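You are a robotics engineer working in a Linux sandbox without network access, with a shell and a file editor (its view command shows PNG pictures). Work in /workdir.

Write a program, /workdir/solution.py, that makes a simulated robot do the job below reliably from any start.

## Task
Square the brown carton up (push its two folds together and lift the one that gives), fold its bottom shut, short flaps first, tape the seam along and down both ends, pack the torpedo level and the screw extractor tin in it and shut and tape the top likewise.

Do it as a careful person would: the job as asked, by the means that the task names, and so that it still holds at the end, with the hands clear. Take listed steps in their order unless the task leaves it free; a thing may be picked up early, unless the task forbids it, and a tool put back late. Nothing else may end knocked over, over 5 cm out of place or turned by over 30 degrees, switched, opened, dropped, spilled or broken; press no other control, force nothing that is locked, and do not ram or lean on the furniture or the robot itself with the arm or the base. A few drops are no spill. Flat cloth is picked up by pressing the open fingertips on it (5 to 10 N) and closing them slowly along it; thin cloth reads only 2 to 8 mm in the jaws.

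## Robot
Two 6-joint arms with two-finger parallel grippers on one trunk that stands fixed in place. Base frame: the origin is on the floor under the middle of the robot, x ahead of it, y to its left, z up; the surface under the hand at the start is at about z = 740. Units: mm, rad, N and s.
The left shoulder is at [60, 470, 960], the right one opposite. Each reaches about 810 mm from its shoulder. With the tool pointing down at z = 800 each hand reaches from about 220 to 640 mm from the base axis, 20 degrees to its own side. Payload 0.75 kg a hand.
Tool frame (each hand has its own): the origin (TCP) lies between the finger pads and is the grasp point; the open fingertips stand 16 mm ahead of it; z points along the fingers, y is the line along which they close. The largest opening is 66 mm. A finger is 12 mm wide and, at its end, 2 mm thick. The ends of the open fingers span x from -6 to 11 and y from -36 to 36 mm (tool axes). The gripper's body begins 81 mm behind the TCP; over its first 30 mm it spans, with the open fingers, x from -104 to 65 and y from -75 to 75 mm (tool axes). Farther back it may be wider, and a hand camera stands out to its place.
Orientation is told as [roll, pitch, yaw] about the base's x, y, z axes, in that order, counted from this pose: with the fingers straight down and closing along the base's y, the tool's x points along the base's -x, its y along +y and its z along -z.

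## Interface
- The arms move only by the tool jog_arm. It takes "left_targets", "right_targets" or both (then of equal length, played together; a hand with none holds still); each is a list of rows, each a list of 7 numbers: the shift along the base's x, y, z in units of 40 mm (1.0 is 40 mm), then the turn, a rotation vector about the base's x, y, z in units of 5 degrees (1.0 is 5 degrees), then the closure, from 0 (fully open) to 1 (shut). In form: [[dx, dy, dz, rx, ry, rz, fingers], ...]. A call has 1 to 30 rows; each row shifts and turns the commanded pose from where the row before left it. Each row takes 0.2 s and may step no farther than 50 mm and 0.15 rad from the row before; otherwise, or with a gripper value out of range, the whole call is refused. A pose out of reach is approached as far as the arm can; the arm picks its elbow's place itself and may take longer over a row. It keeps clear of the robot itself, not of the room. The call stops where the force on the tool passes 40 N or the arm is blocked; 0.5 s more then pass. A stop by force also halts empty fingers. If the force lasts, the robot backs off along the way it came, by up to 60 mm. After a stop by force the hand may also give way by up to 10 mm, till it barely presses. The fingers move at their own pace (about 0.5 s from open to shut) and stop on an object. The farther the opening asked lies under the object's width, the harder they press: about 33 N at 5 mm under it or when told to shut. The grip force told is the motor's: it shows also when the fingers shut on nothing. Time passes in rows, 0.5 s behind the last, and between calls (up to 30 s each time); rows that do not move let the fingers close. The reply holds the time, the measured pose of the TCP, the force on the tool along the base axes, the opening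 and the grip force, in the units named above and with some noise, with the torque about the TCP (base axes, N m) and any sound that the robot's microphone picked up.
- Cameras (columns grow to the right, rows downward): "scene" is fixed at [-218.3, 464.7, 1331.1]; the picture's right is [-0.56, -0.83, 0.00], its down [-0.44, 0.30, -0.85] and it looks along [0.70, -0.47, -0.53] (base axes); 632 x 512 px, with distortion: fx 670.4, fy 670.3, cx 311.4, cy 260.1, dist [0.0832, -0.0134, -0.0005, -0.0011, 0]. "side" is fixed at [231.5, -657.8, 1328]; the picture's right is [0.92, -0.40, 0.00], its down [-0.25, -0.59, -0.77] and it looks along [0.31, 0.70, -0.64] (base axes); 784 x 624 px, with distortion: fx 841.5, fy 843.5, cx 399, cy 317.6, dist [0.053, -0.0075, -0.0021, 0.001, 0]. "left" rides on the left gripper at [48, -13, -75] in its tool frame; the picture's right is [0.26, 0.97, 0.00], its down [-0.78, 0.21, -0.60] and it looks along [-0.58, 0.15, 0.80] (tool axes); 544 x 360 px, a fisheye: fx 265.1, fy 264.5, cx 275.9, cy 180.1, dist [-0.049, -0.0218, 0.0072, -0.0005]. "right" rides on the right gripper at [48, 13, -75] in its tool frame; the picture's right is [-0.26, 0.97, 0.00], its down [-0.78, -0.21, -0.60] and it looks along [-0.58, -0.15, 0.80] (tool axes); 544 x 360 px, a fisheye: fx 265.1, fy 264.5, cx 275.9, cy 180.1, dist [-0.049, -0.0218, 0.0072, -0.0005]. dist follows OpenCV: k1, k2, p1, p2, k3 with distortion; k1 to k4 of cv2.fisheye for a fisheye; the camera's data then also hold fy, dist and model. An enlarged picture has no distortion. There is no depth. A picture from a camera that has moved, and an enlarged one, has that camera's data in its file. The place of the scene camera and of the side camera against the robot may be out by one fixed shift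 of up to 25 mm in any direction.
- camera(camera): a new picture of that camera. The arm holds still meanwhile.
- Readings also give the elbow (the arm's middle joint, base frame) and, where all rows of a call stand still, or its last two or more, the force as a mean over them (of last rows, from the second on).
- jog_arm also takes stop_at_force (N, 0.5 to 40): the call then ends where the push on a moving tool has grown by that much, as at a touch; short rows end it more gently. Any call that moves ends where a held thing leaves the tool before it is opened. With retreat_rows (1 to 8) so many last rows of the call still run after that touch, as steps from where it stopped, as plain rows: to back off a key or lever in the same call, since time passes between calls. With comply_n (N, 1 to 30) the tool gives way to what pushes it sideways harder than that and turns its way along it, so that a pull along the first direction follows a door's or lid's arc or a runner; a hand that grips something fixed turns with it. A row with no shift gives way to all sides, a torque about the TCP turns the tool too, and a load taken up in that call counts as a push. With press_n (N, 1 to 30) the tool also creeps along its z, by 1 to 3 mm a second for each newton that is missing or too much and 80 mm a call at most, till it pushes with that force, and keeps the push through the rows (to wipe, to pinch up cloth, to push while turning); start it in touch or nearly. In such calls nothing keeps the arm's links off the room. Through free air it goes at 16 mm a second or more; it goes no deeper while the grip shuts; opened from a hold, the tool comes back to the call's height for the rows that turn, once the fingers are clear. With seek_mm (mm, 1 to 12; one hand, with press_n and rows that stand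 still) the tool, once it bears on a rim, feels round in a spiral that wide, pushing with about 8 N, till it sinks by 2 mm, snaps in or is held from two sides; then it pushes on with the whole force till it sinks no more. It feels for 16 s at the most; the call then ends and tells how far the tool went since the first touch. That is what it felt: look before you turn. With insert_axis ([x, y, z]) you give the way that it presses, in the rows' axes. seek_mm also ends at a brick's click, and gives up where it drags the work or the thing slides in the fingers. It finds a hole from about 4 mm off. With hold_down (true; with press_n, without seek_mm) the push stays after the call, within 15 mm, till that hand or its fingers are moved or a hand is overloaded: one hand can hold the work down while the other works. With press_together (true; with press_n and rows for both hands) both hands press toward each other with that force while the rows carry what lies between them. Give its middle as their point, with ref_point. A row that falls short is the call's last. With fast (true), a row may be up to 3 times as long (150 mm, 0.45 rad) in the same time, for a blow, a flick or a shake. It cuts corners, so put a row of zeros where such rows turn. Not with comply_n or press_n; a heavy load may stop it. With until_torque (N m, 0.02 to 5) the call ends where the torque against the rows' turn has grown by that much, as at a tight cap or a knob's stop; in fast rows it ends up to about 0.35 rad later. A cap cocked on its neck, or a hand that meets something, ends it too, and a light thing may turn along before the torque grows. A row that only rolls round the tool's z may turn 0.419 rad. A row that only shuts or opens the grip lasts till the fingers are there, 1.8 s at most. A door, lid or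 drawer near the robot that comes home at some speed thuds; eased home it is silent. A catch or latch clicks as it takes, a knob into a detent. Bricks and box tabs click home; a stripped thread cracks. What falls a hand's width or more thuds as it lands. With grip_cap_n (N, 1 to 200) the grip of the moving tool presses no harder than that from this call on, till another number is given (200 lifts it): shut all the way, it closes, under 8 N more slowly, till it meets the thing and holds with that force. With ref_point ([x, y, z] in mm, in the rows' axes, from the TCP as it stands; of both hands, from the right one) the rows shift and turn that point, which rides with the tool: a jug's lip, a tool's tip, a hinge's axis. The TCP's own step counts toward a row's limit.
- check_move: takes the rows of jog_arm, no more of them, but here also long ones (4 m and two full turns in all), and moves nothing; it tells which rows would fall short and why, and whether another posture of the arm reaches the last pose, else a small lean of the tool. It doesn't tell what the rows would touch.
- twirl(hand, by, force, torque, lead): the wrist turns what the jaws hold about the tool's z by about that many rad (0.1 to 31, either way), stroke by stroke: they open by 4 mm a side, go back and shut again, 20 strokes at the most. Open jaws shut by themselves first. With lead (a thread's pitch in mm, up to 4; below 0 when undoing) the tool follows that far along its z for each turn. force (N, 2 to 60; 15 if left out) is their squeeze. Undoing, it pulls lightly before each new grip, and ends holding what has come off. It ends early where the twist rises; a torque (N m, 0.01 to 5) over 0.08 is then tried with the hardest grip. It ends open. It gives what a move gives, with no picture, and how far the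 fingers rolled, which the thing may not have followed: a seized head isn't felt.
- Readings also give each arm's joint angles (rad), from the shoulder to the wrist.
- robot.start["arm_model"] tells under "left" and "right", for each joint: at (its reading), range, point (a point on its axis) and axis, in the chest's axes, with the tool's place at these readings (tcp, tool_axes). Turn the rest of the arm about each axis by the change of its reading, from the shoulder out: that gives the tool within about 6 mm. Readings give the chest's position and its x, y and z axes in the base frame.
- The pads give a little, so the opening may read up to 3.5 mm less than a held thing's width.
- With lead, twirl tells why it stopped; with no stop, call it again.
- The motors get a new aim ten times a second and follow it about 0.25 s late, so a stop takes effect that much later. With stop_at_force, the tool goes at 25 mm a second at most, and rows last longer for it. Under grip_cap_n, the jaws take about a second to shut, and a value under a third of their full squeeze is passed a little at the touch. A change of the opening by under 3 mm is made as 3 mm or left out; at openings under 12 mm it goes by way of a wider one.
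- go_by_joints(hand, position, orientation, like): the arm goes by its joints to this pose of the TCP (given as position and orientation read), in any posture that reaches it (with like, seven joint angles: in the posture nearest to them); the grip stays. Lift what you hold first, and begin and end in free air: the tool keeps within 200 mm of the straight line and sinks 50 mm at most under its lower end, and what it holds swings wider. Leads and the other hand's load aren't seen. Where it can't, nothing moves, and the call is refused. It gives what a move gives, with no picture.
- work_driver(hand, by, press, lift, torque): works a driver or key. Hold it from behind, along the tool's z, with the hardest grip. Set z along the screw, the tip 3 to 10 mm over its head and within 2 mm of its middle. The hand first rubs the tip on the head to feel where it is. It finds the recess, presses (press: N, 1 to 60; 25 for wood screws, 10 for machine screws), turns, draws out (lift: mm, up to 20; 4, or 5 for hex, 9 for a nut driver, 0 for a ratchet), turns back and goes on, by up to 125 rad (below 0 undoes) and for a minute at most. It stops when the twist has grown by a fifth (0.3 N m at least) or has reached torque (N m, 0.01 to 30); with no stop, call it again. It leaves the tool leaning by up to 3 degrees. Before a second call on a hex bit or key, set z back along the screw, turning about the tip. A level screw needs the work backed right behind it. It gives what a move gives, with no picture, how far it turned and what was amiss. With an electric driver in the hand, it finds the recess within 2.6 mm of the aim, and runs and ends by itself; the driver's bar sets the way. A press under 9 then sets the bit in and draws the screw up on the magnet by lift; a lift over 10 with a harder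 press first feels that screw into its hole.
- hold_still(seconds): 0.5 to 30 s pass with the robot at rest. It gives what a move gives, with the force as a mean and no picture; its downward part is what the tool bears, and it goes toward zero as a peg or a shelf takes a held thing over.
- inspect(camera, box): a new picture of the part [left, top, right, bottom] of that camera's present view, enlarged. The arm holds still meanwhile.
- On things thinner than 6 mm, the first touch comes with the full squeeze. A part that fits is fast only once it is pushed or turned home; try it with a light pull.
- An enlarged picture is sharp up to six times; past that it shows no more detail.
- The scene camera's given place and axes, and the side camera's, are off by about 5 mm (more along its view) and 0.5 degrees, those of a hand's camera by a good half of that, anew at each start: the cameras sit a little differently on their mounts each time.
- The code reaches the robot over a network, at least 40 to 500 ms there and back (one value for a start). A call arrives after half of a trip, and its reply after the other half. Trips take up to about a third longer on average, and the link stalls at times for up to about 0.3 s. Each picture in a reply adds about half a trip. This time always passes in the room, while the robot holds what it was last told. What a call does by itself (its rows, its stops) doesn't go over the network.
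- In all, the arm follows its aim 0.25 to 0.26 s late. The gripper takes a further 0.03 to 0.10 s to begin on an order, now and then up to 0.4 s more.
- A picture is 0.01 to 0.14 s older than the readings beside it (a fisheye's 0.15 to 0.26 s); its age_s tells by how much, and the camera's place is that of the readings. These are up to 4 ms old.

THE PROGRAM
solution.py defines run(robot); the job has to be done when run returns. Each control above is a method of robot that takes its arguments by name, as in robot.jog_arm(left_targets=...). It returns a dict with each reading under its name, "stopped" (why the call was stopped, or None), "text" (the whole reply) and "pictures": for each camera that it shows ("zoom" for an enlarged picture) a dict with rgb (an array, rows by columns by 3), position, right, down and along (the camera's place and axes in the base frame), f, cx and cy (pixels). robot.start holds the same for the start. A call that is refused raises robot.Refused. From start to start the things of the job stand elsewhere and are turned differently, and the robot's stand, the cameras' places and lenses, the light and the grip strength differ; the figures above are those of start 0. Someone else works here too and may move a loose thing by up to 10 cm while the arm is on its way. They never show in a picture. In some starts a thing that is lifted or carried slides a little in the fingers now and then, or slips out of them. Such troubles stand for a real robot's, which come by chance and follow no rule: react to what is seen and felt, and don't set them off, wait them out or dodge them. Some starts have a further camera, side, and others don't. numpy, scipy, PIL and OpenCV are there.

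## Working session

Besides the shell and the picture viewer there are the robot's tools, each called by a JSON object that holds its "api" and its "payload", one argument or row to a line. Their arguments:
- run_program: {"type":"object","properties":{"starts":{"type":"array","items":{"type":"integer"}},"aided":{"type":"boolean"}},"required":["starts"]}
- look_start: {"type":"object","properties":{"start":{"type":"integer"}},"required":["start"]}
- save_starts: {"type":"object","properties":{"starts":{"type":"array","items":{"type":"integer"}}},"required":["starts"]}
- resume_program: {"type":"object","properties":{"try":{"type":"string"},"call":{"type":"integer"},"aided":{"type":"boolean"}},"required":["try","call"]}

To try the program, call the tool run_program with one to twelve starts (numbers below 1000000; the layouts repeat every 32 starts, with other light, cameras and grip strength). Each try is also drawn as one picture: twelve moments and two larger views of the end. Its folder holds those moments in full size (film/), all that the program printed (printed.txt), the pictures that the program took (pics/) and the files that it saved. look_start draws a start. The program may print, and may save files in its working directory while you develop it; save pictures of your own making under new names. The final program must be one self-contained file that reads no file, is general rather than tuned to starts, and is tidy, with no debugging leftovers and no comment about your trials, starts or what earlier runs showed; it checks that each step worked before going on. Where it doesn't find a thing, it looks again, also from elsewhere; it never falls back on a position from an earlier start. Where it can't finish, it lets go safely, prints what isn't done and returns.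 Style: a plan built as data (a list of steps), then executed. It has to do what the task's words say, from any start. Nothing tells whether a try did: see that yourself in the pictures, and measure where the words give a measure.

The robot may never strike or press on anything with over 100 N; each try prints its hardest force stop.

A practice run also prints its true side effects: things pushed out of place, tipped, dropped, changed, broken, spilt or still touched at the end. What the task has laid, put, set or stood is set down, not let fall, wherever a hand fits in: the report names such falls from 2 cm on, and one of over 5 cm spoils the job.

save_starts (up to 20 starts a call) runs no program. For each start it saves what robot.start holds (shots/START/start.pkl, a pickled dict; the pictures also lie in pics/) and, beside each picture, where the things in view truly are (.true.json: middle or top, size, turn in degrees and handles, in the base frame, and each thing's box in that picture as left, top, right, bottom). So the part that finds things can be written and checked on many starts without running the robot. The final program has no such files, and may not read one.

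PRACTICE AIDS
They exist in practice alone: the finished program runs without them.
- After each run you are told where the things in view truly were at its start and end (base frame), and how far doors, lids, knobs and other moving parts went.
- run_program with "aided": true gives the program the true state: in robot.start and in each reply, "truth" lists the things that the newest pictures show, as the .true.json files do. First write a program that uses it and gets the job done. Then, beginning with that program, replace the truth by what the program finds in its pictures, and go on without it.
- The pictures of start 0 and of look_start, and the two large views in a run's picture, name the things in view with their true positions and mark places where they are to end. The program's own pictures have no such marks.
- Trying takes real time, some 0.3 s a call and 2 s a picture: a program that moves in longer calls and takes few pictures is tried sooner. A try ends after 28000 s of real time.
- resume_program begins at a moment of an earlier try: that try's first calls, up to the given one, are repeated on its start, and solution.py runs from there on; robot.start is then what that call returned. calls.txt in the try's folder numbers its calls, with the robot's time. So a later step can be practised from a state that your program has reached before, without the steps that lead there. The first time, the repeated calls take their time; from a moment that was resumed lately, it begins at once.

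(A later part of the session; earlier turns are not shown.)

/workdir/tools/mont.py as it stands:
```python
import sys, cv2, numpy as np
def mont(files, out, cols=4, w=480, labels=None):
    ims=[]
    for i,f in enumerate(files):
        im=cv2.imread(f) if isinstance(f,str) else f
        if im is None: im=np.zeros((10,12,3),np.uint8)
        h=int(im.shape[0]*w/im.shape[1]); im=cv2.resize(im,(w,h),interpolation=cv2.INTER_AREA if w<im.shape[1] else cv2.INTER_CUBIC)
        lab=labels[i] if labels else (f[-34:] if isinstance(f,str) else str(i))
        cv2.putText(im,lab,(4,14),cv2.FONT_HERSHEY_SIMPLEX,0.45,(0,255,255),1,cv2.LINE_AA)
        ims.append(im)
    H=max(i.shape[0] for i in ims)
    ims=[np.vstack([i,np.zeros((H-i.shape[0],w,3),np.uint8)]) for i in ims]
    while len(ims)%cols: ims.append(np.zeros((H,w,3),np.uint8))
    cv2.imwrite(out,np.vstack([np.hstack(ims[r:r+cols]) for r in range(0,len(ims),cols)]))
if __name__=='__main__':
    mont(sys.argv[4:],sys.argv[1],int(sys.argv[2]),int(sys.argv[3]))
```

View /workdir/view/a.png

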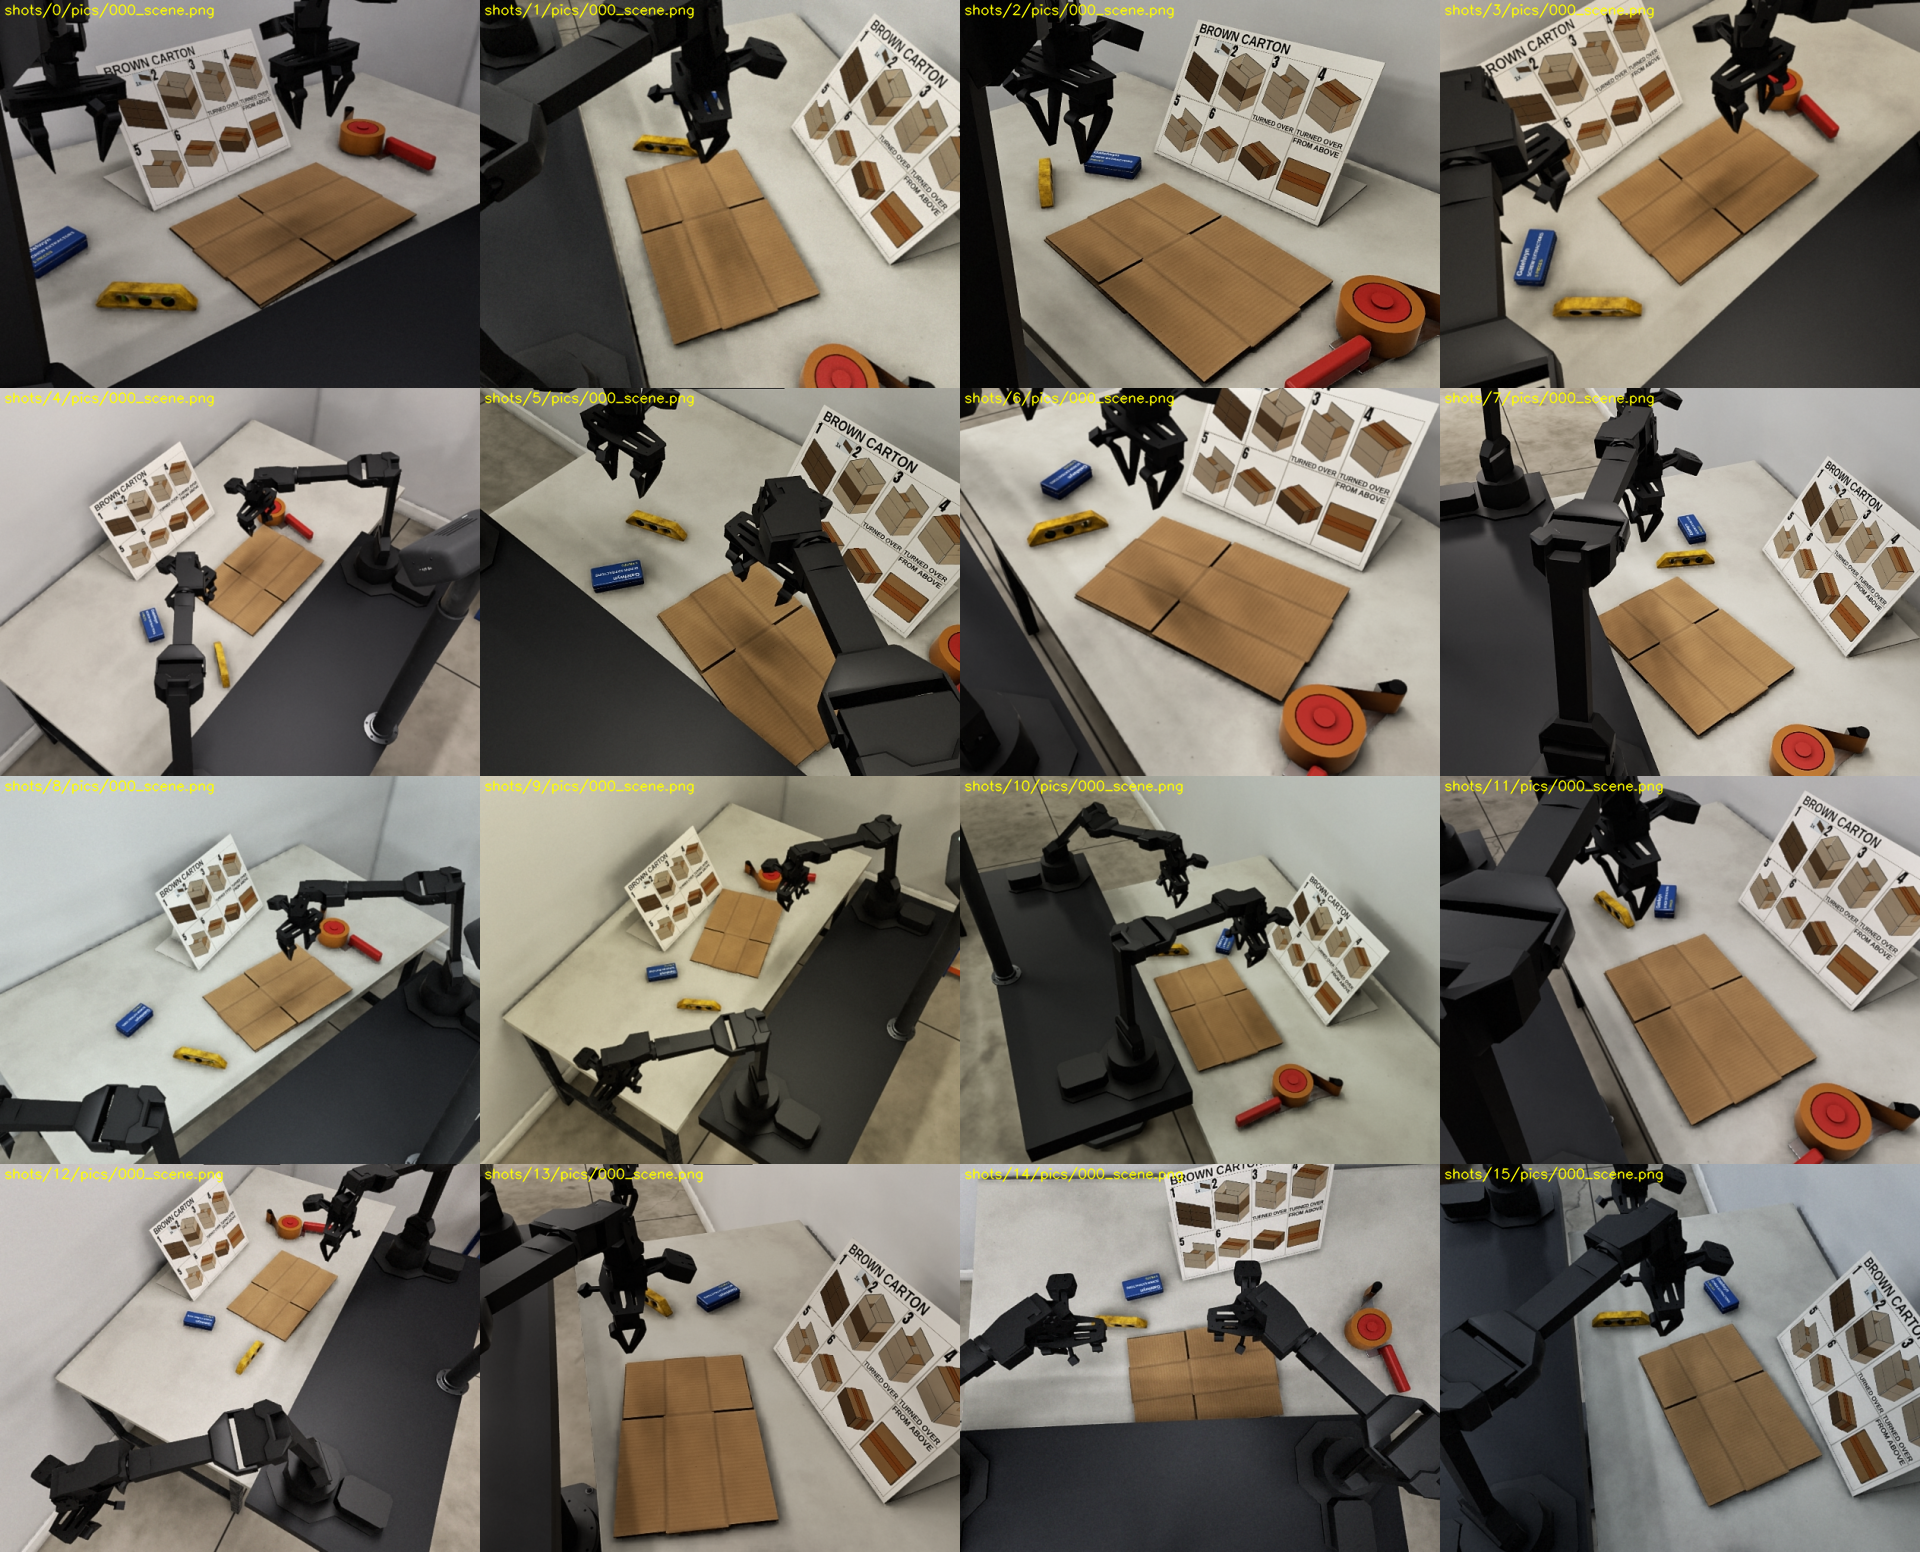

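View /workdir/view/b.png

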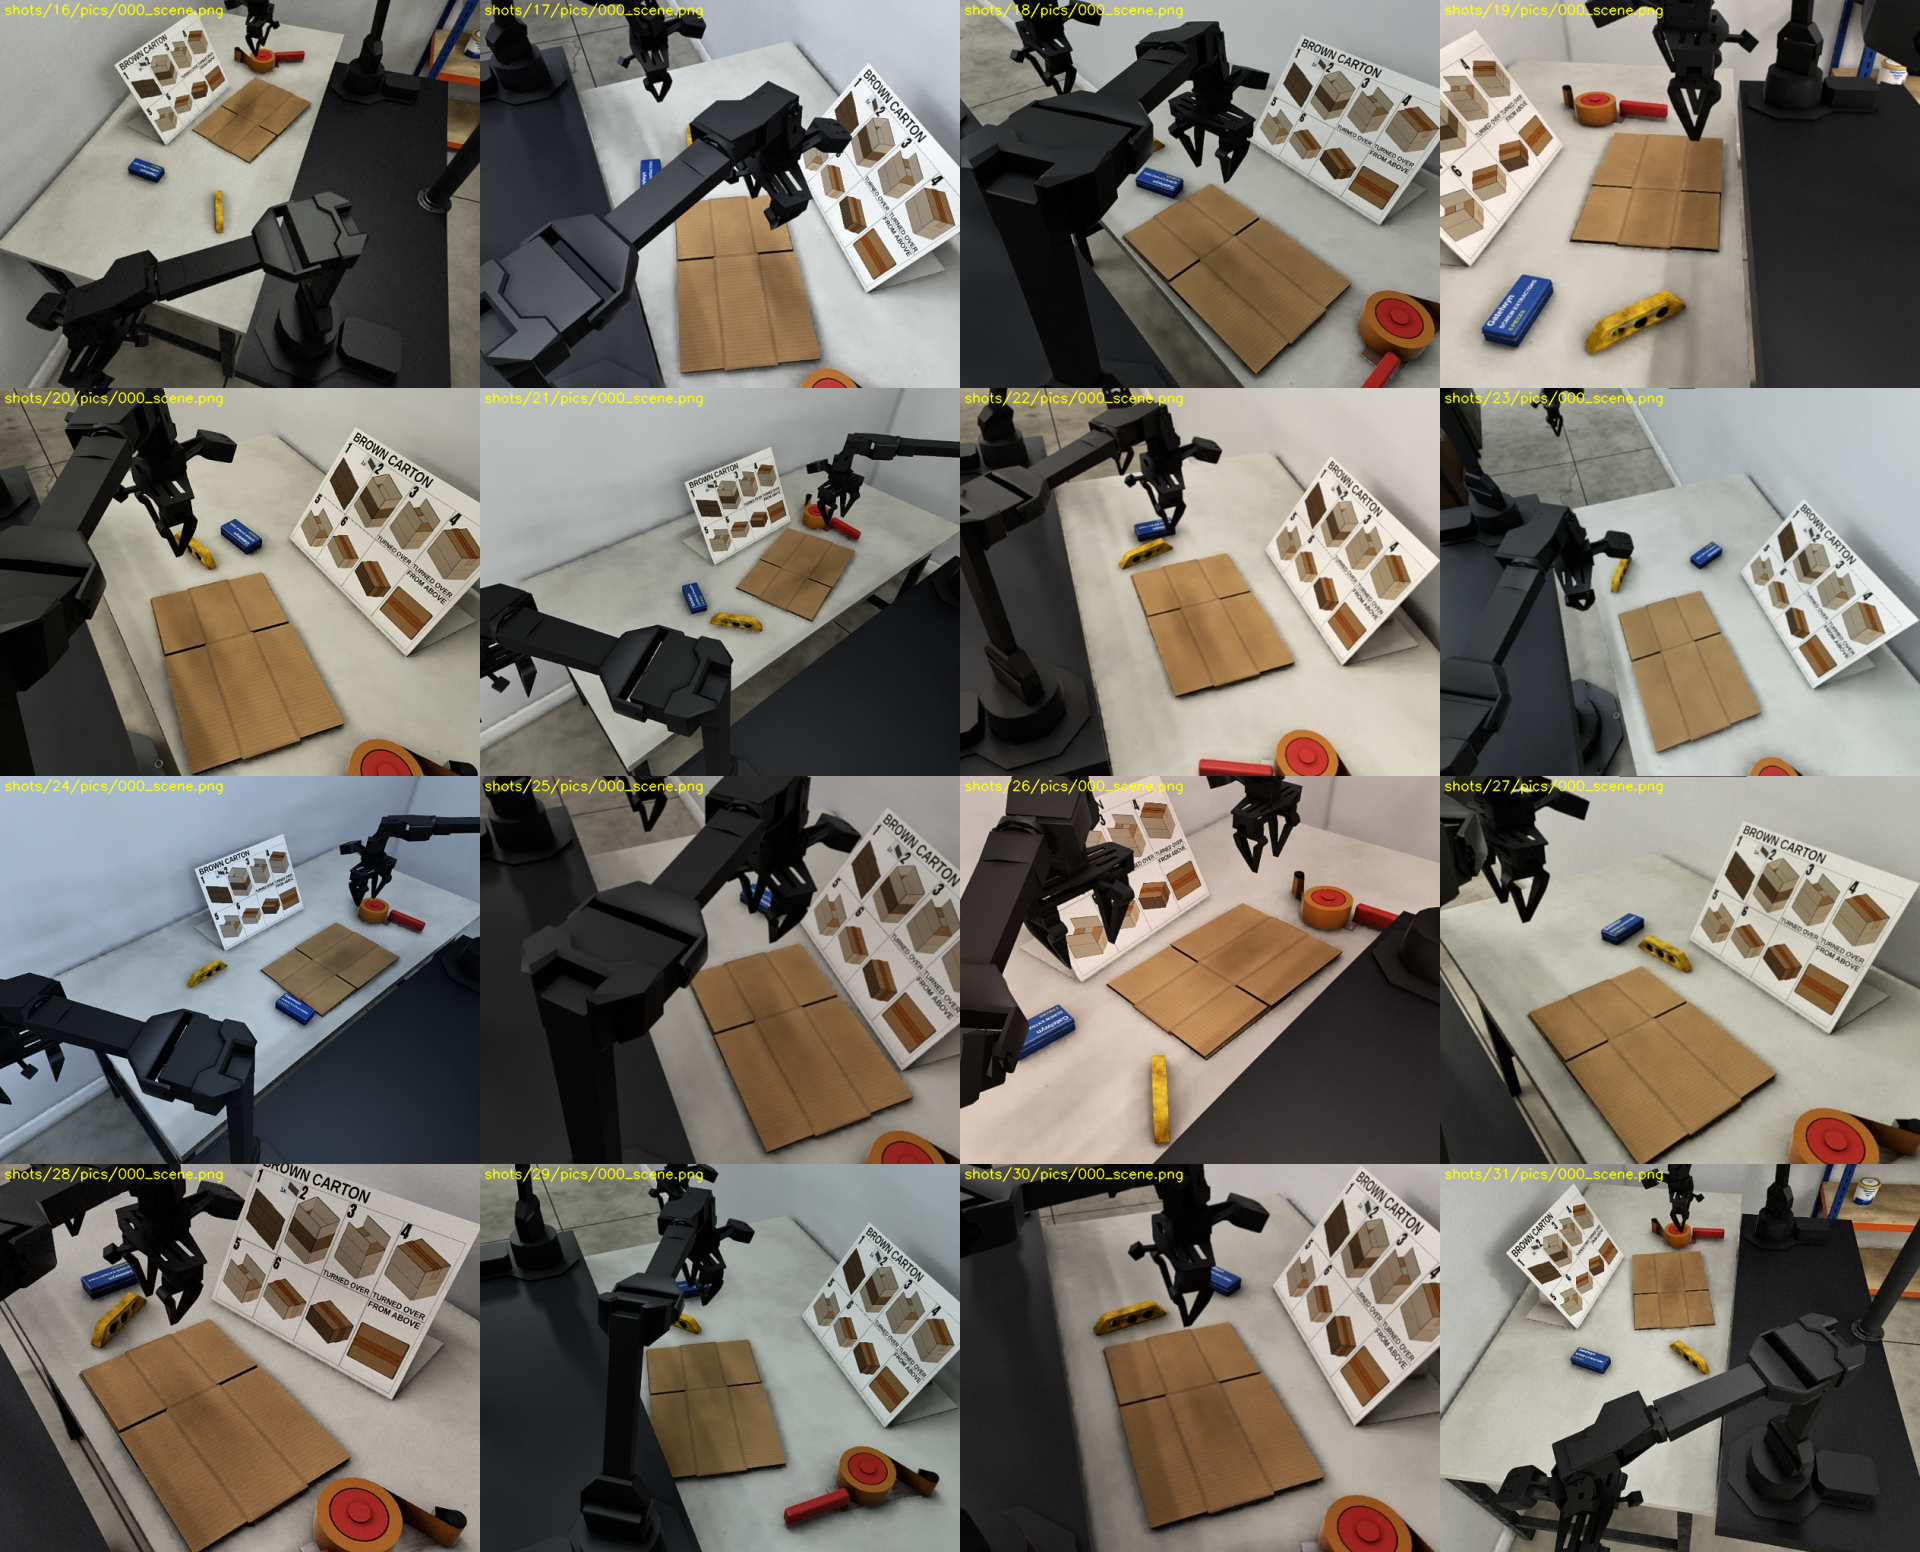

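```bash
cd /workdir; cat > solution.py <<'E'
import numpy as np, json
def run(robot):
    print([m for m in dir(robot) if not m.startswith('_')])
    print(robot.start.keys())
    for t in robot.start.get('truth',[]): print(t)
    r=robot.inspect(camera='scene',box=[330,0,632,300]); print(r['text'], r['pictures']['zoom']['rgb'].shape, {k:v for k,v in r['pictures']['zoom'].items() if k!='rgb'})
    r=robot.inspect(camera='scene',box=[350,20,500,170])
    r=robot.inspect(camera='scene',box=[480,70,630,220])
    r=robot.inspect(camera='scene',box=[330,130,480,280])
    r=robot.inspect(camera='scene',box=[430,170,580,320])
    r=robot.inspect(camera='scene',box=[400,350,632,512])
    r=robot.inspect(camera='scene',box=[50,220,250,380])
    r=robot.inspect(camera='scene',box=[280,380,480,512])
    r=robot.jog_arm(left_targets=[[0,0,0.5,0,0,0,0]]*2)
    print(r['text'], r.keys(), r['pictures'].keys())
E
```

```text
(no output)
```

{"api": "run_program", "payload": {
  "starts": [28],
  "aided": true
}}

```text
start 28: the program ran to its end; ended at 2 s after 9 calls; force stops 0; side effects: none; picture: runs/003_start28/film.png
truly, at the start (base frame, mm): brown carton middle [407.0, -123.0, 742.0], turned -90.0 degrees; torpedo level middle [393.0, 86.0, 759.0], turned -150.0 degrees; brown carton inside top [362.0, -122.0, 828.0], turned -90.0 degrees; screw extractor tin middle [432.0, 210.0, 755.0], turned -179.0 degrees; brown carton back wall middle [405.0, -293.0, 752.0], turned to 178.0 degrees (shut 90.0, open 0.0); brown carton front bottom flap middle [313.0, -122.0, 742.0], turned to 0.0 degrees (shut 90.0, open 0.0); brown carton back bottom flap middle [312.0, -292.0, 752.0], turned to 0.0 degrees (shut 90.0, open 0.0); brown carton left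 wall middle [407.0, -88.0, 749.0], turned to 2.0 degrees (shut 90.0, open 0.0); brown carton left bottom flap middle [317.0, -87.0, 749.0], turned to 0.0 degrees (shut 90.0, open 0.0); brown carton right wall middle [405.0, -328.0, 745.0], turned to 2.0 degrees (shut 90.0, open 0.0); brown carton right bottom flap middle [315.0, -327.0, 745.0], turned to -0.0 degrees (shut 90.0, open 0.0); brown carton front top flap middle [501.0, -124.0, 742.0], turned to 0.0 degrees (shut 90.0, open 0.0); brown carton back top flap middle [499.0, -293.0, 752.0], turned to 0.0 degrees (shut 90.0, open 0.0); brown carton left top flap middle [497.0, -88.0, 749.0], turned to 0.0 degrees (shut 90.0, open 0.0); brown carton right top flap middle [495.0, -328.0, 745.0], turned to -0.0 degrees (shut 90.0, open 0.0); leaflet middle [725.0, -133.0, 873.0], turned -76.0 degrees
truly, at the end (base frame, mm): brown carton middle [407.0, -123.0, 742.0], turned -90.0 degrees; torpedo level middle [393.0, 86.0, 759.0], turned -150.0 degrees; brown carton inside top [362.0, -122.0, 828.0], turned -90.0 degrees; screw extractor tin middle [432.0, 210.0, 755.0], turned -179.0 degrees; brown carton back wall middle [405.0, -293.0, 752.0], turned to 178.0 degrees (shut 90.0, open 0.0); brown carton front bottom flap middle [313.0, -122.0, 742.0], turned to 0.0 degrees (shut 90.0, open 0.0); brown carton back bottom flap middle [312.0, -292.0, 752.0], turned to 0.0 degrees (shut 90.0, open 0.0); brown carton left wall middle [407.0, -88.0, 749.0], turned to 2.0 degrees (shut 90.0, open 0.0); brown carton left bottom flap middle [317.0, -87.0, 749.0], turned to 0.0 degrees (shut 90.0, open 0.0); brown carton right wall middle [405.0, -328.0, 745.0], turned to 2.0 degrees (shut 90.0, open 0.0); brown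 carton right bottom flap middle [315.0, -327.0, 745.0], turned to -0.0 degrees (shut 90.0, open 0.0); brown carton front top flap middle [501.0, -124.0, 742.0], turned to 0.0 degrees (shut 90.0, open 0.0); brown carton back top flap middle [499.0, -293.0, 752.0], turned to 0.0 degrees (shut 90.0, open 0.0); brown carton left top flap middle [497.0, -88.0, 749.0], turned to 0.0 degrees (shut 90.0, open 0.0); brown carton right top flap middle [495.0, -328.0, 745.0], turned to -0.0 degrees (shut 90.0, open 0.0); leaflet middle [725.0, -133.0, 873.0], turned -76.0 degrees
truly, parts that move: brown carton back wall turns from 90 (shut) to 0 (open) degrees: 178 at the start, 178 to 178 on the way, 178 at the end; brown carton front bottom flap turns from 90 (shut) to 0 (open) degrees: 0 at the start, 0 to 0 on the way, 0 at the end; brown carton back bottom flap turns from 90 (shut) to 0 (open) degrees: 0 at the start, 0 to 0 on the way, 0 at the end; brown carton left wall turns from 90 (shut) to 0 (open) degrees: 2 at the start, 2 to 2 on the way, 2 at the end; brown carton left bottom flap turns from 90 (shut) to 0 (open) degrees: 0 at the start, 0 to 0 on the way, 0 at the end; brown carton right wall turns from 90 (shut) to 0 (open) degrees: 2 at the start, 2 to 2 on the way, 2 at the end; brown carton right bottom flap turns from 90 (shut) to 0 (open) degrees: -0 at the start, -0 to -0 on the way, -0 at the end; brown carton front top flap turns from 90 (shut) to 0 (open) degrees: 0 at the start, 0 to 0 on the way, 0 at the end
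ront top flap', 'centre': [501.0, -124.0, 742.0], 'handles': [[536.0, -124.0, 742.0]], 'moves': 'turns', 'axis': [-0.01, -1.0, 0.0], 'pivot': [458.0, -123.0, 742.0], 'now': 0.0, 'shut_open': [90.0, 0.0]}
{'name': 'brown carton back top flap', 'centre': [499.0, -293.0, 752.0], 'handles': [[534.0, -294.0, 752.0]], 'moves': 'turns', 'axis': [0.01, 1.0, 0.0], 'pivot': [456.0, -293.0, 752.0], 'now': 0.0, 'shut_open': [90.0, 0.0]}
{'name': 'brown carton left top flap', 'centre': [497.0, -88.0, 749.0], 'handles': [[532.0, -89.0, 749.0]], 'moves': 'turns', 'axis': [0.01, 1.0, -0.03], 'pivot': [454.0, -88.0, 749.0], 'now': 0.0, 'shut_open': [90.0, 0.0]}
{'name': 'brown carton right top flap', 'centre': [495.0, -328.0, 745.0], 'handles': [[530.0, -329.0, 745.0]], 'moves': 'turns', 'axis': [-0.01, -1.0, 0.03], 'pivot': [452.0, -328.0, 745.0], 'now': -0.0, 'shut_open': [90.0, 0.0]}
{'name': 'leaflet', 'centre': [725.0, -133.0, 873.0], 'size': [420.0, 193.0, 265.0], 'yaw': -76.0, 'tilt': 0, 'foot_top_z': [740.0, 1005.0]}
1.72 times; it has an f, cx and cy of its own (511, 632, 3) {'position': array([ 132.2, -687.2, 1407.5]), 'right': array([ 0.8265, -0.5629,  0.    ]), 'down': array([-0.3955, -0.5807, -0.7116]), 'along': array([ 0.4006,  0.5882, -0.7026]), 'f': 1173.8, 'cx': 82.0, 'cy': 442.0, 'age_s': 0.032}
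time_s: 1.6
left_position: [343.8, 84.2, 1030.3]
left_orientation: [0.007, 0.007, 0.0]
left_force: [-9.2, 13.5, -7.8]
left_moment: [-0.27, -0.19, -0.01]
left_width: 66.0
left_grasp_force: 0.1
left_joint angles: [0.935, 0.442, 0.0, 1.049, 0.002, 1.662, 0.935]
left_elbow: [167.9, 324.1, 1206.0]
right_position: [370.1, -194.8, 983.4]
right_orientation: [-0.009, 0.005, 0.0]
right_force: [0.2, -0.3, -1.0]
right_moment: [0.17, -0.03, 0.0]
right_width: 66.0
right_grasp_force: 0.0
right_joint angles: [0.726, 0.215, 0.0, 1.548, -0.003, 1.391, 0.726]
right_elbow: [150.9, -389.1, 1240.0]
left joints allow a turn about the tool's z of: [3.84, -2.094]
chest position: [0.1, -0.0, 960.0]
chest axes: [[1.0, 0.0, 0.0], [0.0, 1.0, 0.0], [0.0, 0.0, 1.0]] dict_keys(['stopped', 'text', 'time_s', 'left_position', 'left_orientation', 'left_force', 'left_moment', 'left_width', 'left_grasp_force', 'left_joint angles', 'left_elbow', 'right_position', 'right_orientation', 'right_force', 'right_moment', 'right_width', 'right_grasp_force', 'right_joint angles', 'right_elbow', "left joints allow a turn about the tool's z of", 'chest position', 'chest axes', 'truth', 'pictures']) dict_keys([])
```

```bash
cd /workdir; ls -R runs/003_start28; cat runs/003_start28/calls.txt; head -c 1500 runs/003_start28/printed.txt; python3 tools/mont.py view/a.png 3 640 runs/003_start28/pics/*zoom.png
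```

```text
runs/003_start28:
calls.txt
film
film.png
pics
printed.txt
solution.py

runs/003_start28/film:
00_0s.png
01_0s.png
02_0s.png
03_0s.png
04_0s.png
05_0s.png
06_2s.png
07_2s.png
08_2s.png
09_2s.png
10_2s.png
11_2s.png

runs/003_start28/pics:
000_left.json
000_left.png
000_right.json
000_right.png
000_scene.json
000_scene.png
000_side.json
000_side.png
001_zoom.json
001_zoom.png
002_zoom.json
002_zoom.png
003_zoom.json
003_zoom.png
004_zoom.json
004_zoom.png
005_zoom.json
005_zoom.png
006_zoom.json
006_zoom.png
007_zoom.json
007_zoom.png
008_zoom.json
008_zoom.png
1 0.1 s inspect
2 0.2 s inspect
3 0.3 s inspect
4 0.3 s inspect
5 0.4 s inspect
6 0.5 s inspect
7 0.6 s inspect
8 0.7 s inspect
9 1.6 s jog_arm
['Refused', 'start']
dict_keys(['stopped', 'text', 'time_s', 'left_position', 'left_orientation', 'left_force', 'left_moment', 'left_width', 'left_grasp_force', 'left_joint angles', 'left_elbow', 'right_position', 'right_orientation', 'right_force', 'right_moment', 'right_width', 'right_grasp_force', 'right_joint angles', 'right_elbow', 'chest position', 'chest axes', 'truth', 'pictures', 'arm_model'])
{'name': 'brown carton', 'centre': [407.0, -123.0, 742.0], 'size': [240.0, 101.0, 4.0], 'yaw': -90.0, 'tilt': 0, 'foot_top_z': [740.0, 743.0]}
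{'name': 'torpedo level', 'centre': [393.0, 86.0, 759.0], 'size': [159.0, 22.0, 37.0], 'yaw': -150.0, 'tilt': 0, 'foot_top_z': [740.0, 777.0]}
{'name': 'brown carton inside', 'top': [362.0, -122.0, 828.0], 'size': [228.0, 158.0], 'yaw': -90.0}
{'name': 'screw extractor tin', 'centre': [432.0, 210.0, 755.0], 'size': [110.0, 52.0, 30.0], 'yaw': -179.0, 'tilt': 0, 'foot_top_z': [740.0, 770.0]}
{'name': 'brown carton back wall', 'centre': [405.0, -293.0, 752.0], 'moves': 'turns', 'axis': [-1.0, 0.01, 0.0], 'pivot': [404.0, -413.0, 750.0], 'now': 178.0, 'shut_open': [90.0, 0.0]}
{'name': 'brown carton front bottom flap', 'centre': [313.0, -122.0, 742.0], 'handles': [[279.0, -83.0, 742.0]], 'moves': 'turns', 'axis': [0.01, 1.0, 0.0], 'pivot': [356.0, -122.0, 742.0], 'now': 0.0, 'shut_open': [90.0, 0.0]}
{'name': 'brown carton back bottom flap', 'centre': [312.0, -292.0, 752.0], 'handles': [[277.0, -330.0, 752.0]], 'moves': 'turns', 'axis': [-0
```

View /workdir/view/a.png

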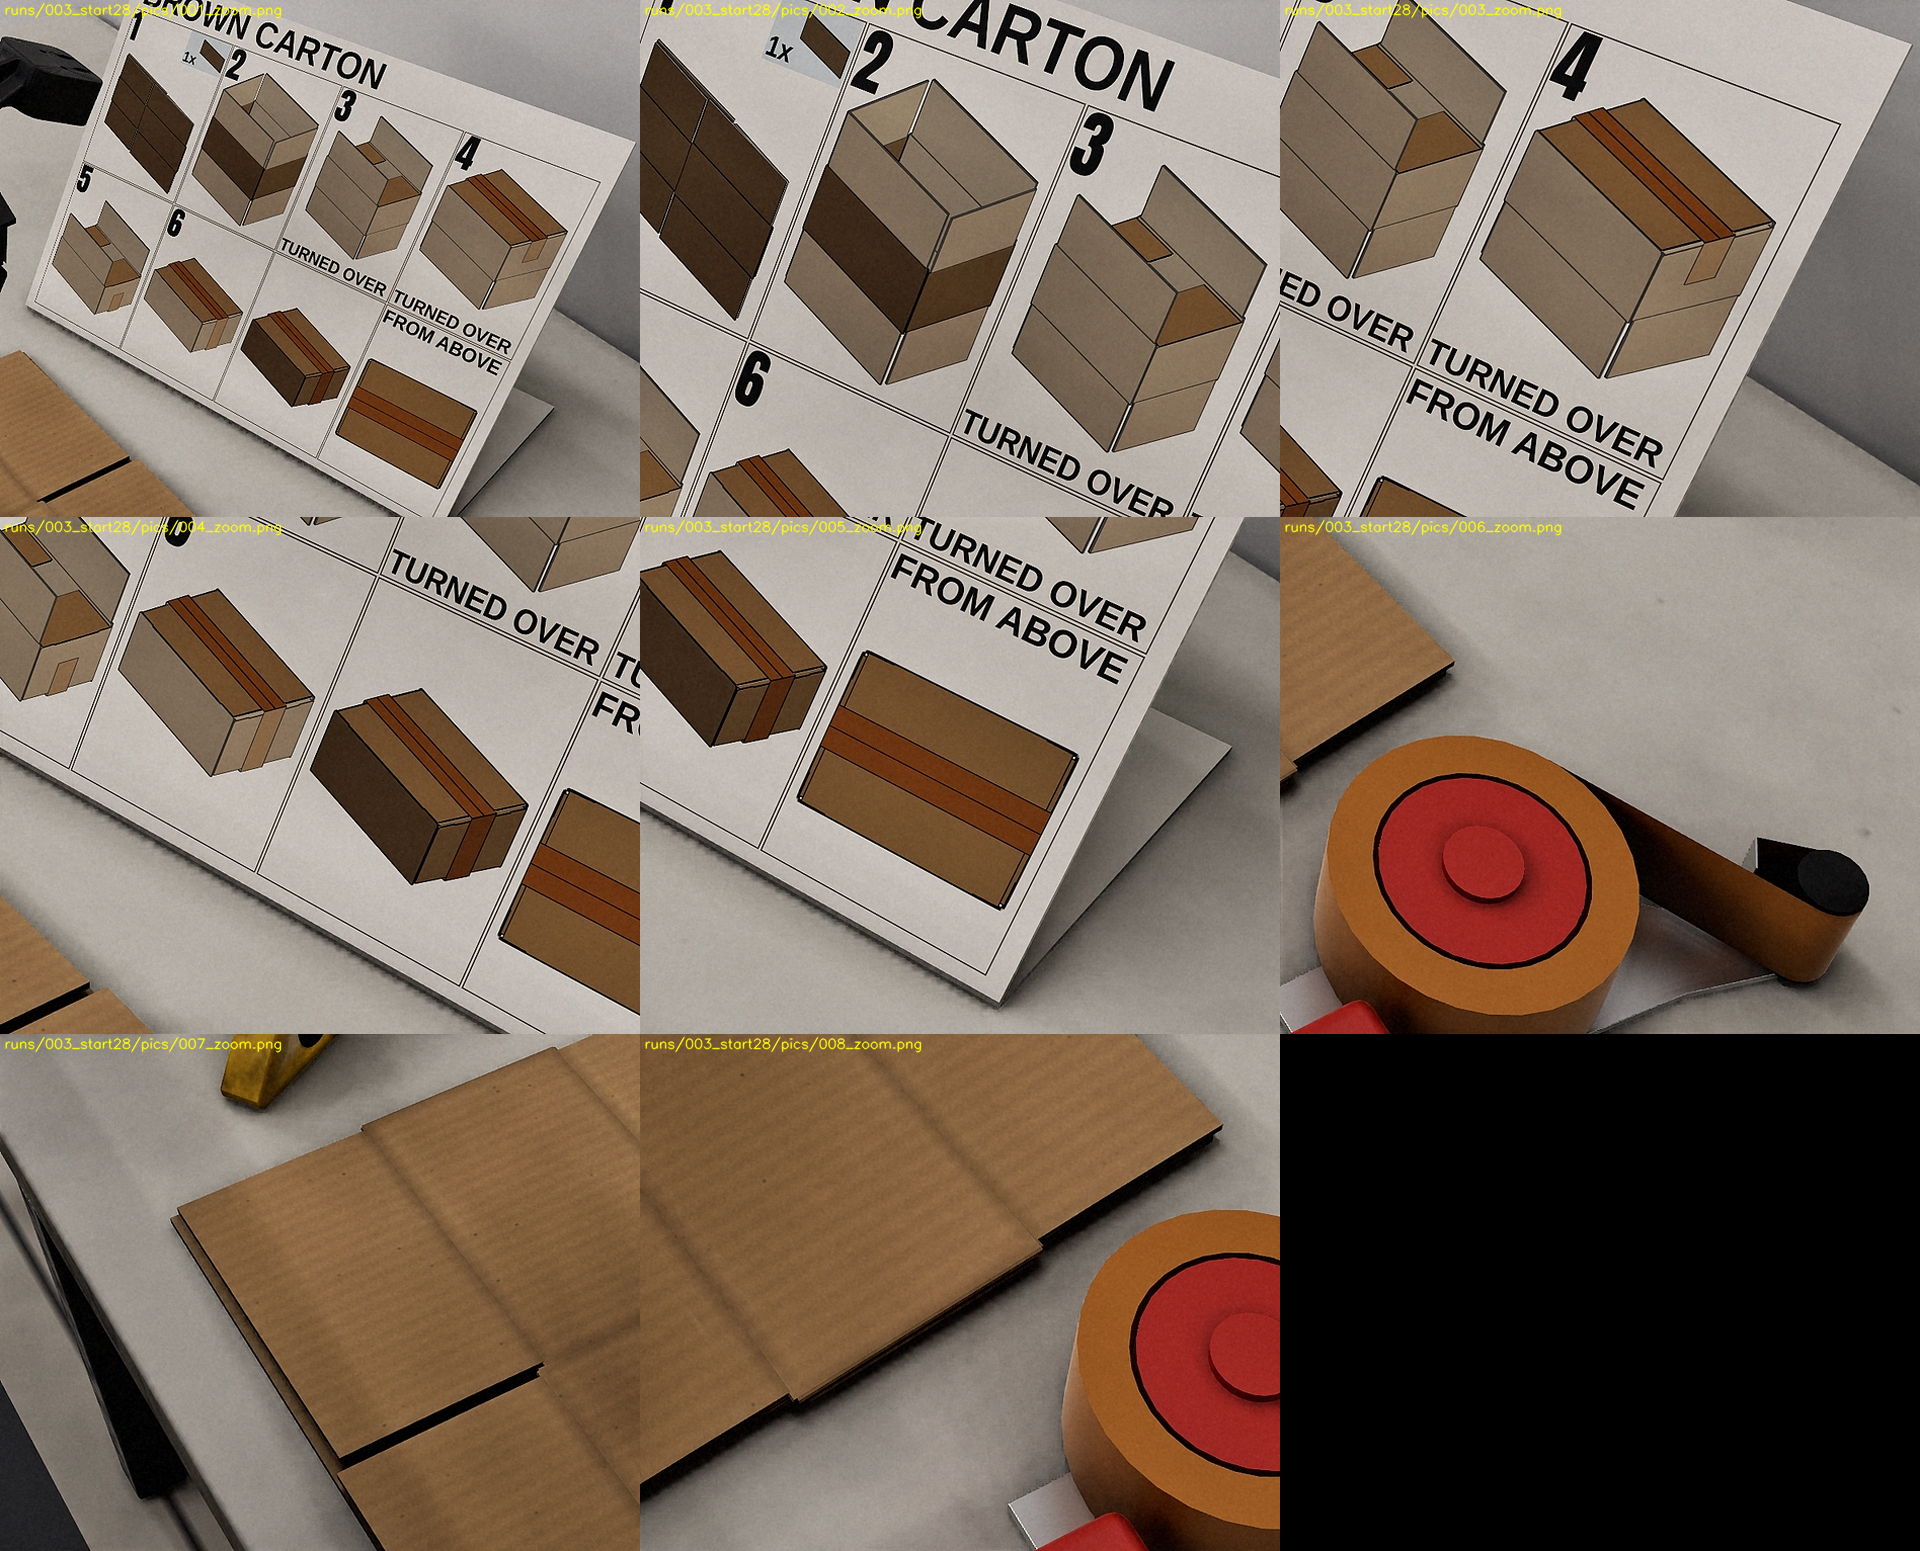

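```bash
cd /workdir; mkdir -p dev; cat > dev/base.py <<'E'
import numpy as np, cv2, json, time, pickle
from scipy.spatial.transform import Rotation as Rot
np.set_printoptions(precision=2, suppress=True, linewidth=200)
DOWN = np.diag([-1.0, 1.0, -1.0])
SH = {'left': np.array([60., 470., 960.]), 'right': np.array([60., -470., 960.])}
def V(*a): return np.array(a, float)
def unit(v): v=np.asarray(v,float); return v/np.linalg.norm(v)
def rv(v): return Rot.from_rotvec(v).as_matrix()
def lg(R): return Rot.from_matrix(R).as_rotvec()
def Rx(d): return rv([np.radians(d),0,0])
def Ry(d): return rv([0,np.radians(d),0])
def Rz(d): return rv([0,0,np.radians(d)])
def ori2R(o): return Rot.from_euler('xyz', o).as_matrix() @ DOWN
def R2ori(R): return Rot.from_matrix(R @ DOWN).as_euler('xyz')
def frame(z, y=None, x=None):
    z=unit(z)
    if y is not None:
        y=np.asarray(y,float); y=unit(y-z*(y@z)); x=np.cross(y,z)
    else:
        x=np.asarray(x,float); x=unit(x-z*(x@z)); y=np.cross(z,x)
    return np.column_stack([x,y,z])
L1=np.hypot(300,60); OFF=np.arctan2(60,300); L2=300.; L3=199.7
TOOL0=np.array([[0,0,1.],[0,1,0],[-1,0,0]])   # tool axes with the arm stretched ahead
LIM=np.array([[-3.054,3.054],[-1.815,1.2217],[0.035,3.106],[-3.054,3.054],[-1.8326,2.199],[-3.054,3.054]])
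def ik(hand,p,R,flip=False):
    w=p-R[:,2]*L3-SH[hand]
    a=np.arctan2(w[1],w[0]); r=np.hypot(w[0],w[1]); d=np.hypot(r,w[2])
    if d>=L1+L2: return None
    s=np.pi/2-np.arctan2(w[2],r)-np.arccos((L1*L1+d*d-L2*L2)/(2*L1*d))
    e=np.pi-np.arccos((L1*L1+L2*L2-d*d)/(2*L1*L2))
    pitch=s+e-np.pi/2
    F=rv([0,0,a])@rv([0,pitch,0])
    M=F.T@R@TOOL0.T
    q=Rot.from_matrix(M).as_euler('XYX')
    if flip: q=np.array([(q[0]+2*np.pi)%(2*np.pi)-np.pi,-q[1],(q[2]+2*np.pi)%(2*np.pi)-np.pi])
    sg=1 if hand=='right' else -1
    return np.array([a*sg,s-OFF,e+OFF,q[0]*sg,q[1],q[2]*sg])
def fk(hand,q):
    sg=1 if hand=='right' else -1
    A=rv([0,0,q[0]*sg]); el=SH[hand]+A@rv([0,q[1]+OFF,0])@V(0,0,L1)
    F=A@rv([0,q[1]+q[2]-np.pi/2,0]); w=el+F@V(L2,0,0)
    R=F@rv([q[3]*sg,0,0])@rv([0,q[4],0])@rv([q[5]*sg,0,0])@TOOL0
    return w+R[:,2]*L3,R,el,w
def project(pic,P):
    P=np.atleast_2d(P)-pic['position']
    X=P@pic['right'];Y=P@pic['down'];Z=P@pic['along']
    d=pic.get('dist'); fy=pic.get('fy',pic['f'])
    if pic.get('model')=='fisheye':
        r=np.hypot(X,Y)+1e-9; t=np.arctan2(r,Z); t2=t*t
        td=t*(1+t2*(d[0]+t2*(d[1]+t2*(d[2]+t2*d[3])))); x=X/r*td; y=Y/r*td
    else:
        x=X/Z;y=Y/Z
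        if d is not None:
            r2=x*x+y*y;k=1+r2*(d[0]+r2*(d[1]+r2*d[4]))
            x,y=x*k+2*d[2]*x*y+d[3]*(r2+2*x*x),y*k+d[2]*(r2+2*y*y)+2*d[3]*x*y
    return np.column_stack([pic['f']*x+pic['cx'],fy*y+pic['cy']])
def rays(pic,uv):
    uv=np.atleast_2d(np.asarray(uv,float)); fy=pic.get('fy',pic['f']); d=pic.get('dist')
    x=(uv[:,0]-pic['cx'])/pic['f'];y=(uv[:,1]-pic['cy'])/fy
    if pic.get('model')=='fisheye':
        td=np.hypot(x,y)+1e-9;t=td.copy()
        for _ in range(12):
            t2=t*t;t=td/(1+t2*(d[0]+t2*(d[1]+t2*(d[2]+t2*d[3]))))
        v=np.column_stack([x/td*np.sin(t),y/td*np.sin(t),np.cos(t)])
    else:
        if d is not None:
            x0,y0=x.copy(),y.copy()
            for _ in range(12):
                r2=x*x+y*y;k=1+r2*(d[0]+r2*(d[1]+r2*d[4]))
                x,y=(x0-2*d[2]*x*y-d[3]*(r2+2*x*x))/k,(y0-d[2]*(r2+2*y*y)-2*d[3]*x*y)/k
        v=np.column_stack([x,y,np.ones_like(x)]);v/=np.linalg.norm(v,axis=1)[:,None]
    return v@np.array([pic['right'],pic['down'],pic['along']])
def onplane(pic,uv,z):
    v=rays(pic,uv);return pic['position']+v*((z-pic['position'][2])/v[:,2])[:,None]
E
cat > /tmp/t.py <<'E'
exec(open('/workdir/dev/base.py').read())
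for i in [0,8,12]:
  s=pickle.load(open(f'/workdir/shots/{i}/start.pkl','rb'))
  for h in ['left','right']:
    q=np.array(s['arm_model'][h]['at'])[[0,1,3,4,5,6]]
    p,R,el,w=fk(h,q)
    print(h,q,p-s[h+'_position'],lg(R@ori2R(s[h+'_orientation']).T)*57.3,ik(h,np.array(s[h+'_position']),ori2R(s[h+'_orientation']))-q)
E
python3 /tmp/t.py
```

```text
left [ 0.43  0.19  1.55 -0.    1.41  0.42] [ 0.1  -0.25 -0.18] [ 0.05  0.02 -0.  ] [-0. -0.  0.  0. -0. -0.]
right [0.96 0.57 0.94 0.   1.65 0.96] [ 0.15  0.43 -0.18] [0.01 0.08 0.04] [ 0. -0.  0. -0. -0.  0.]
left [-0.74  0.05  1.65 -0.    1.48 -0.74] [0.24 0.35 0.16] [-0.06  0.05 -0.06] [ 0. -0.  0. -0. -0.  0.]
right [ 0.74  0.27  1.42 -0.    1.46  0.74] [ 0.16  0.27 -0.17] [0.03 0.   0.1 ] [-0. -0.  0. -0.  0.  0.]
left [-0.71  0.39  1.29 -0.    1.47 -0.71] [0.05 0.25 0.04] [-0.04  0.04 -0.01] [ 0. -0.  0. -0. -0.  0.]
right [1.05 0.22 1.23 0.   1.7  1.05] [0.11 0.55 0.29] [-0.01  0.09  0.06] [ 0. -0.  0. -0. -0.  0.]
```

```bash
cd /workdir; cat > dev/mot.py <<'E'
class Bot:
    def __init__(s,robot):
        s.r=robot; s.last=robot.start
        s.p={h:s.pos(h) for h in SH}; s.R={h:s.rot(h) for h in SH}
        s.g={h:0.0 if s.last[h+'_width']>60 else 1.0 for h in SH}
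        s.t0=time.time()
    def pos(s,h): return np.array(s.last[h+'_position'],float)
    def rot(s,h): return ori2R(s.last[h+'_orientation'])
    def force(s,h): return np.array(s.last[h+'_force'],float)
    def q(s,h): return np.array(s.last[h+'_joint angles'])[[0,1,3,4,5,6]]
    def go(s,left=None,right=None,step=30.,ang=0.12,hold=0,**kw):
        """left/right: list of (p,R,g) waypoints, equal length"""
        W={h:w for h,w in (('left',left),('right',right)) if w is not None}
        n=len(next(iter(W.values()))); rows={h:[] for h in W}
        for i in range(n):
            m=1; seg={}
            for h,w in W.items():
                p,R,g=w[i]
                p=s.p[h] if p is None else np.asarray(p,float); R=s.R[h] if R is None else R; g=s.g[h] if g is None else g
                dp=p-s.p[h]; dr=lg(R@s.R[h].T)
                m=max(m,int(np.ceil(np.linalg.norm(dp)/step-1e-6)),int(np.ceil(np.linalg.norm(dr)/ang-1e-6)))
                seg[h]=(dp,dr,g); s.p[h]=p; s.R[h]=R; s.g[h]=g
            for h,(dp,dr,g) in seg.items():
                rows[h]+=[[*map(float,dp/m/40),*map(float,np.degrees(dr)/m/5),float(g)]]*m
        for h in W: rows[h]+=[[0,0,0,0,0,0,float(s.g[h])]]*hold
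        N=len(next(iter(rows.values())))
        for a in range(0,N,30):
            s.last=s.r.jog_arm(**{h+'_targets':r[a:a+30] for h,r in rows.items()},**kw)
            if s.last['stopped']:
                print('STOPPED',s.last['stopped'])
                for h in W: s.p[h]=s.pos(h); s.R[h]=s.rot(h)
                break
        return s.last
    def to(s,h,p=None,R=None,g=None,**kw): return s.go(**{h:[(p,R,g)]},**kw)
    def show(s,tag=''):
        print(tag,'t=%.1f real %.0f'%(s.last['time_s'],time.time()-s.t0),end=' ')
        for h in SH: print('|',h[0],s.pos(h),'err',s.pos(h)-s.p[h],np.degrees(lg(s.rot(h)@s.R[h].T)).round(1),'F',s.force(h),'w',s.last[h+'_width'],end=' ')
        print()
    def cam(s,c):
        s.last=s.r.camera(camera=c); return s.last['pictures'][c]
    def zoom(s,c,box):
        s.last=s.r.inspect(camera=c,box=[int(b) for b in box]); return s.last['pictures']['zoom']
    def truth(s): return {t['name'].replace('brown carton ',''):t for t in s.last.get('truth',[])}
E
cat > dev/e1.py <<'E'
def run(robot):
    b=Bot(robot)
    G=V(414,-563,769)
    b.to('right',V(380,-500,1000),DOWN); b.show(); print(b.last['text'])
    b.to('right',V(400,-563,960),Ry(25)@DOWN); b.show(); b.cam('right')
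    b.zoom('right',[136,0,408,180])
    b.to('right',V(500,-563,880),Ry(30)@DOWN); b.show(); b.cam('right'); b.zoom('right',[170,60,380,200])
    b.to('right',V(330,-563,900),Ry(30)@DOWN); b.show(); b.cam('right')
    b.to('right',V(450,-500,900),Rz(-90)@DOWN); b.show(); b.to('right',V(520,-530,820)); b.cam('right');b.zoom('right',[170,60,380,200])
    b.to('right',V(450,-560,920),DOWN);
    b.to('right',V(520,-670,900),Rz(60)@DOWN); b.to('right',V(530,-660,800)); b.show(); b.cam('right');b.zoom('right',[170,60,380,200])
    print(b.last['text']); print(b.q('right'), ik('right',b.pos('right'),b.rot('right')))
    b.to('right',V(520,-670,950)); b.to('right',V(400,-400,1000),Rx(30)@DOWN);print(b.q('right'), ik('right',b.pos('right'),b.rot('right')))
    b.to('left',V(400,200,1000),Rx(30)@DOWN);print(b.q('left'), ik('left',b.pos('left'),b.rot('left')))
    b.show()
    print(b.truth().get('red tape gun'))
E
cat > mk.sh <<'E'
#!/bin/bash
cd /workdir; cat dev/base.py dev/mot.py $(for f in "$@"; do echo dev/$f.py; done) > solution.py; python3 -m py_compile solution.py; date
E
chmod +x mk.sh; ./mk.sh e1
```

```text
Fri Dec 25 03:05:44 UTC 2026
```

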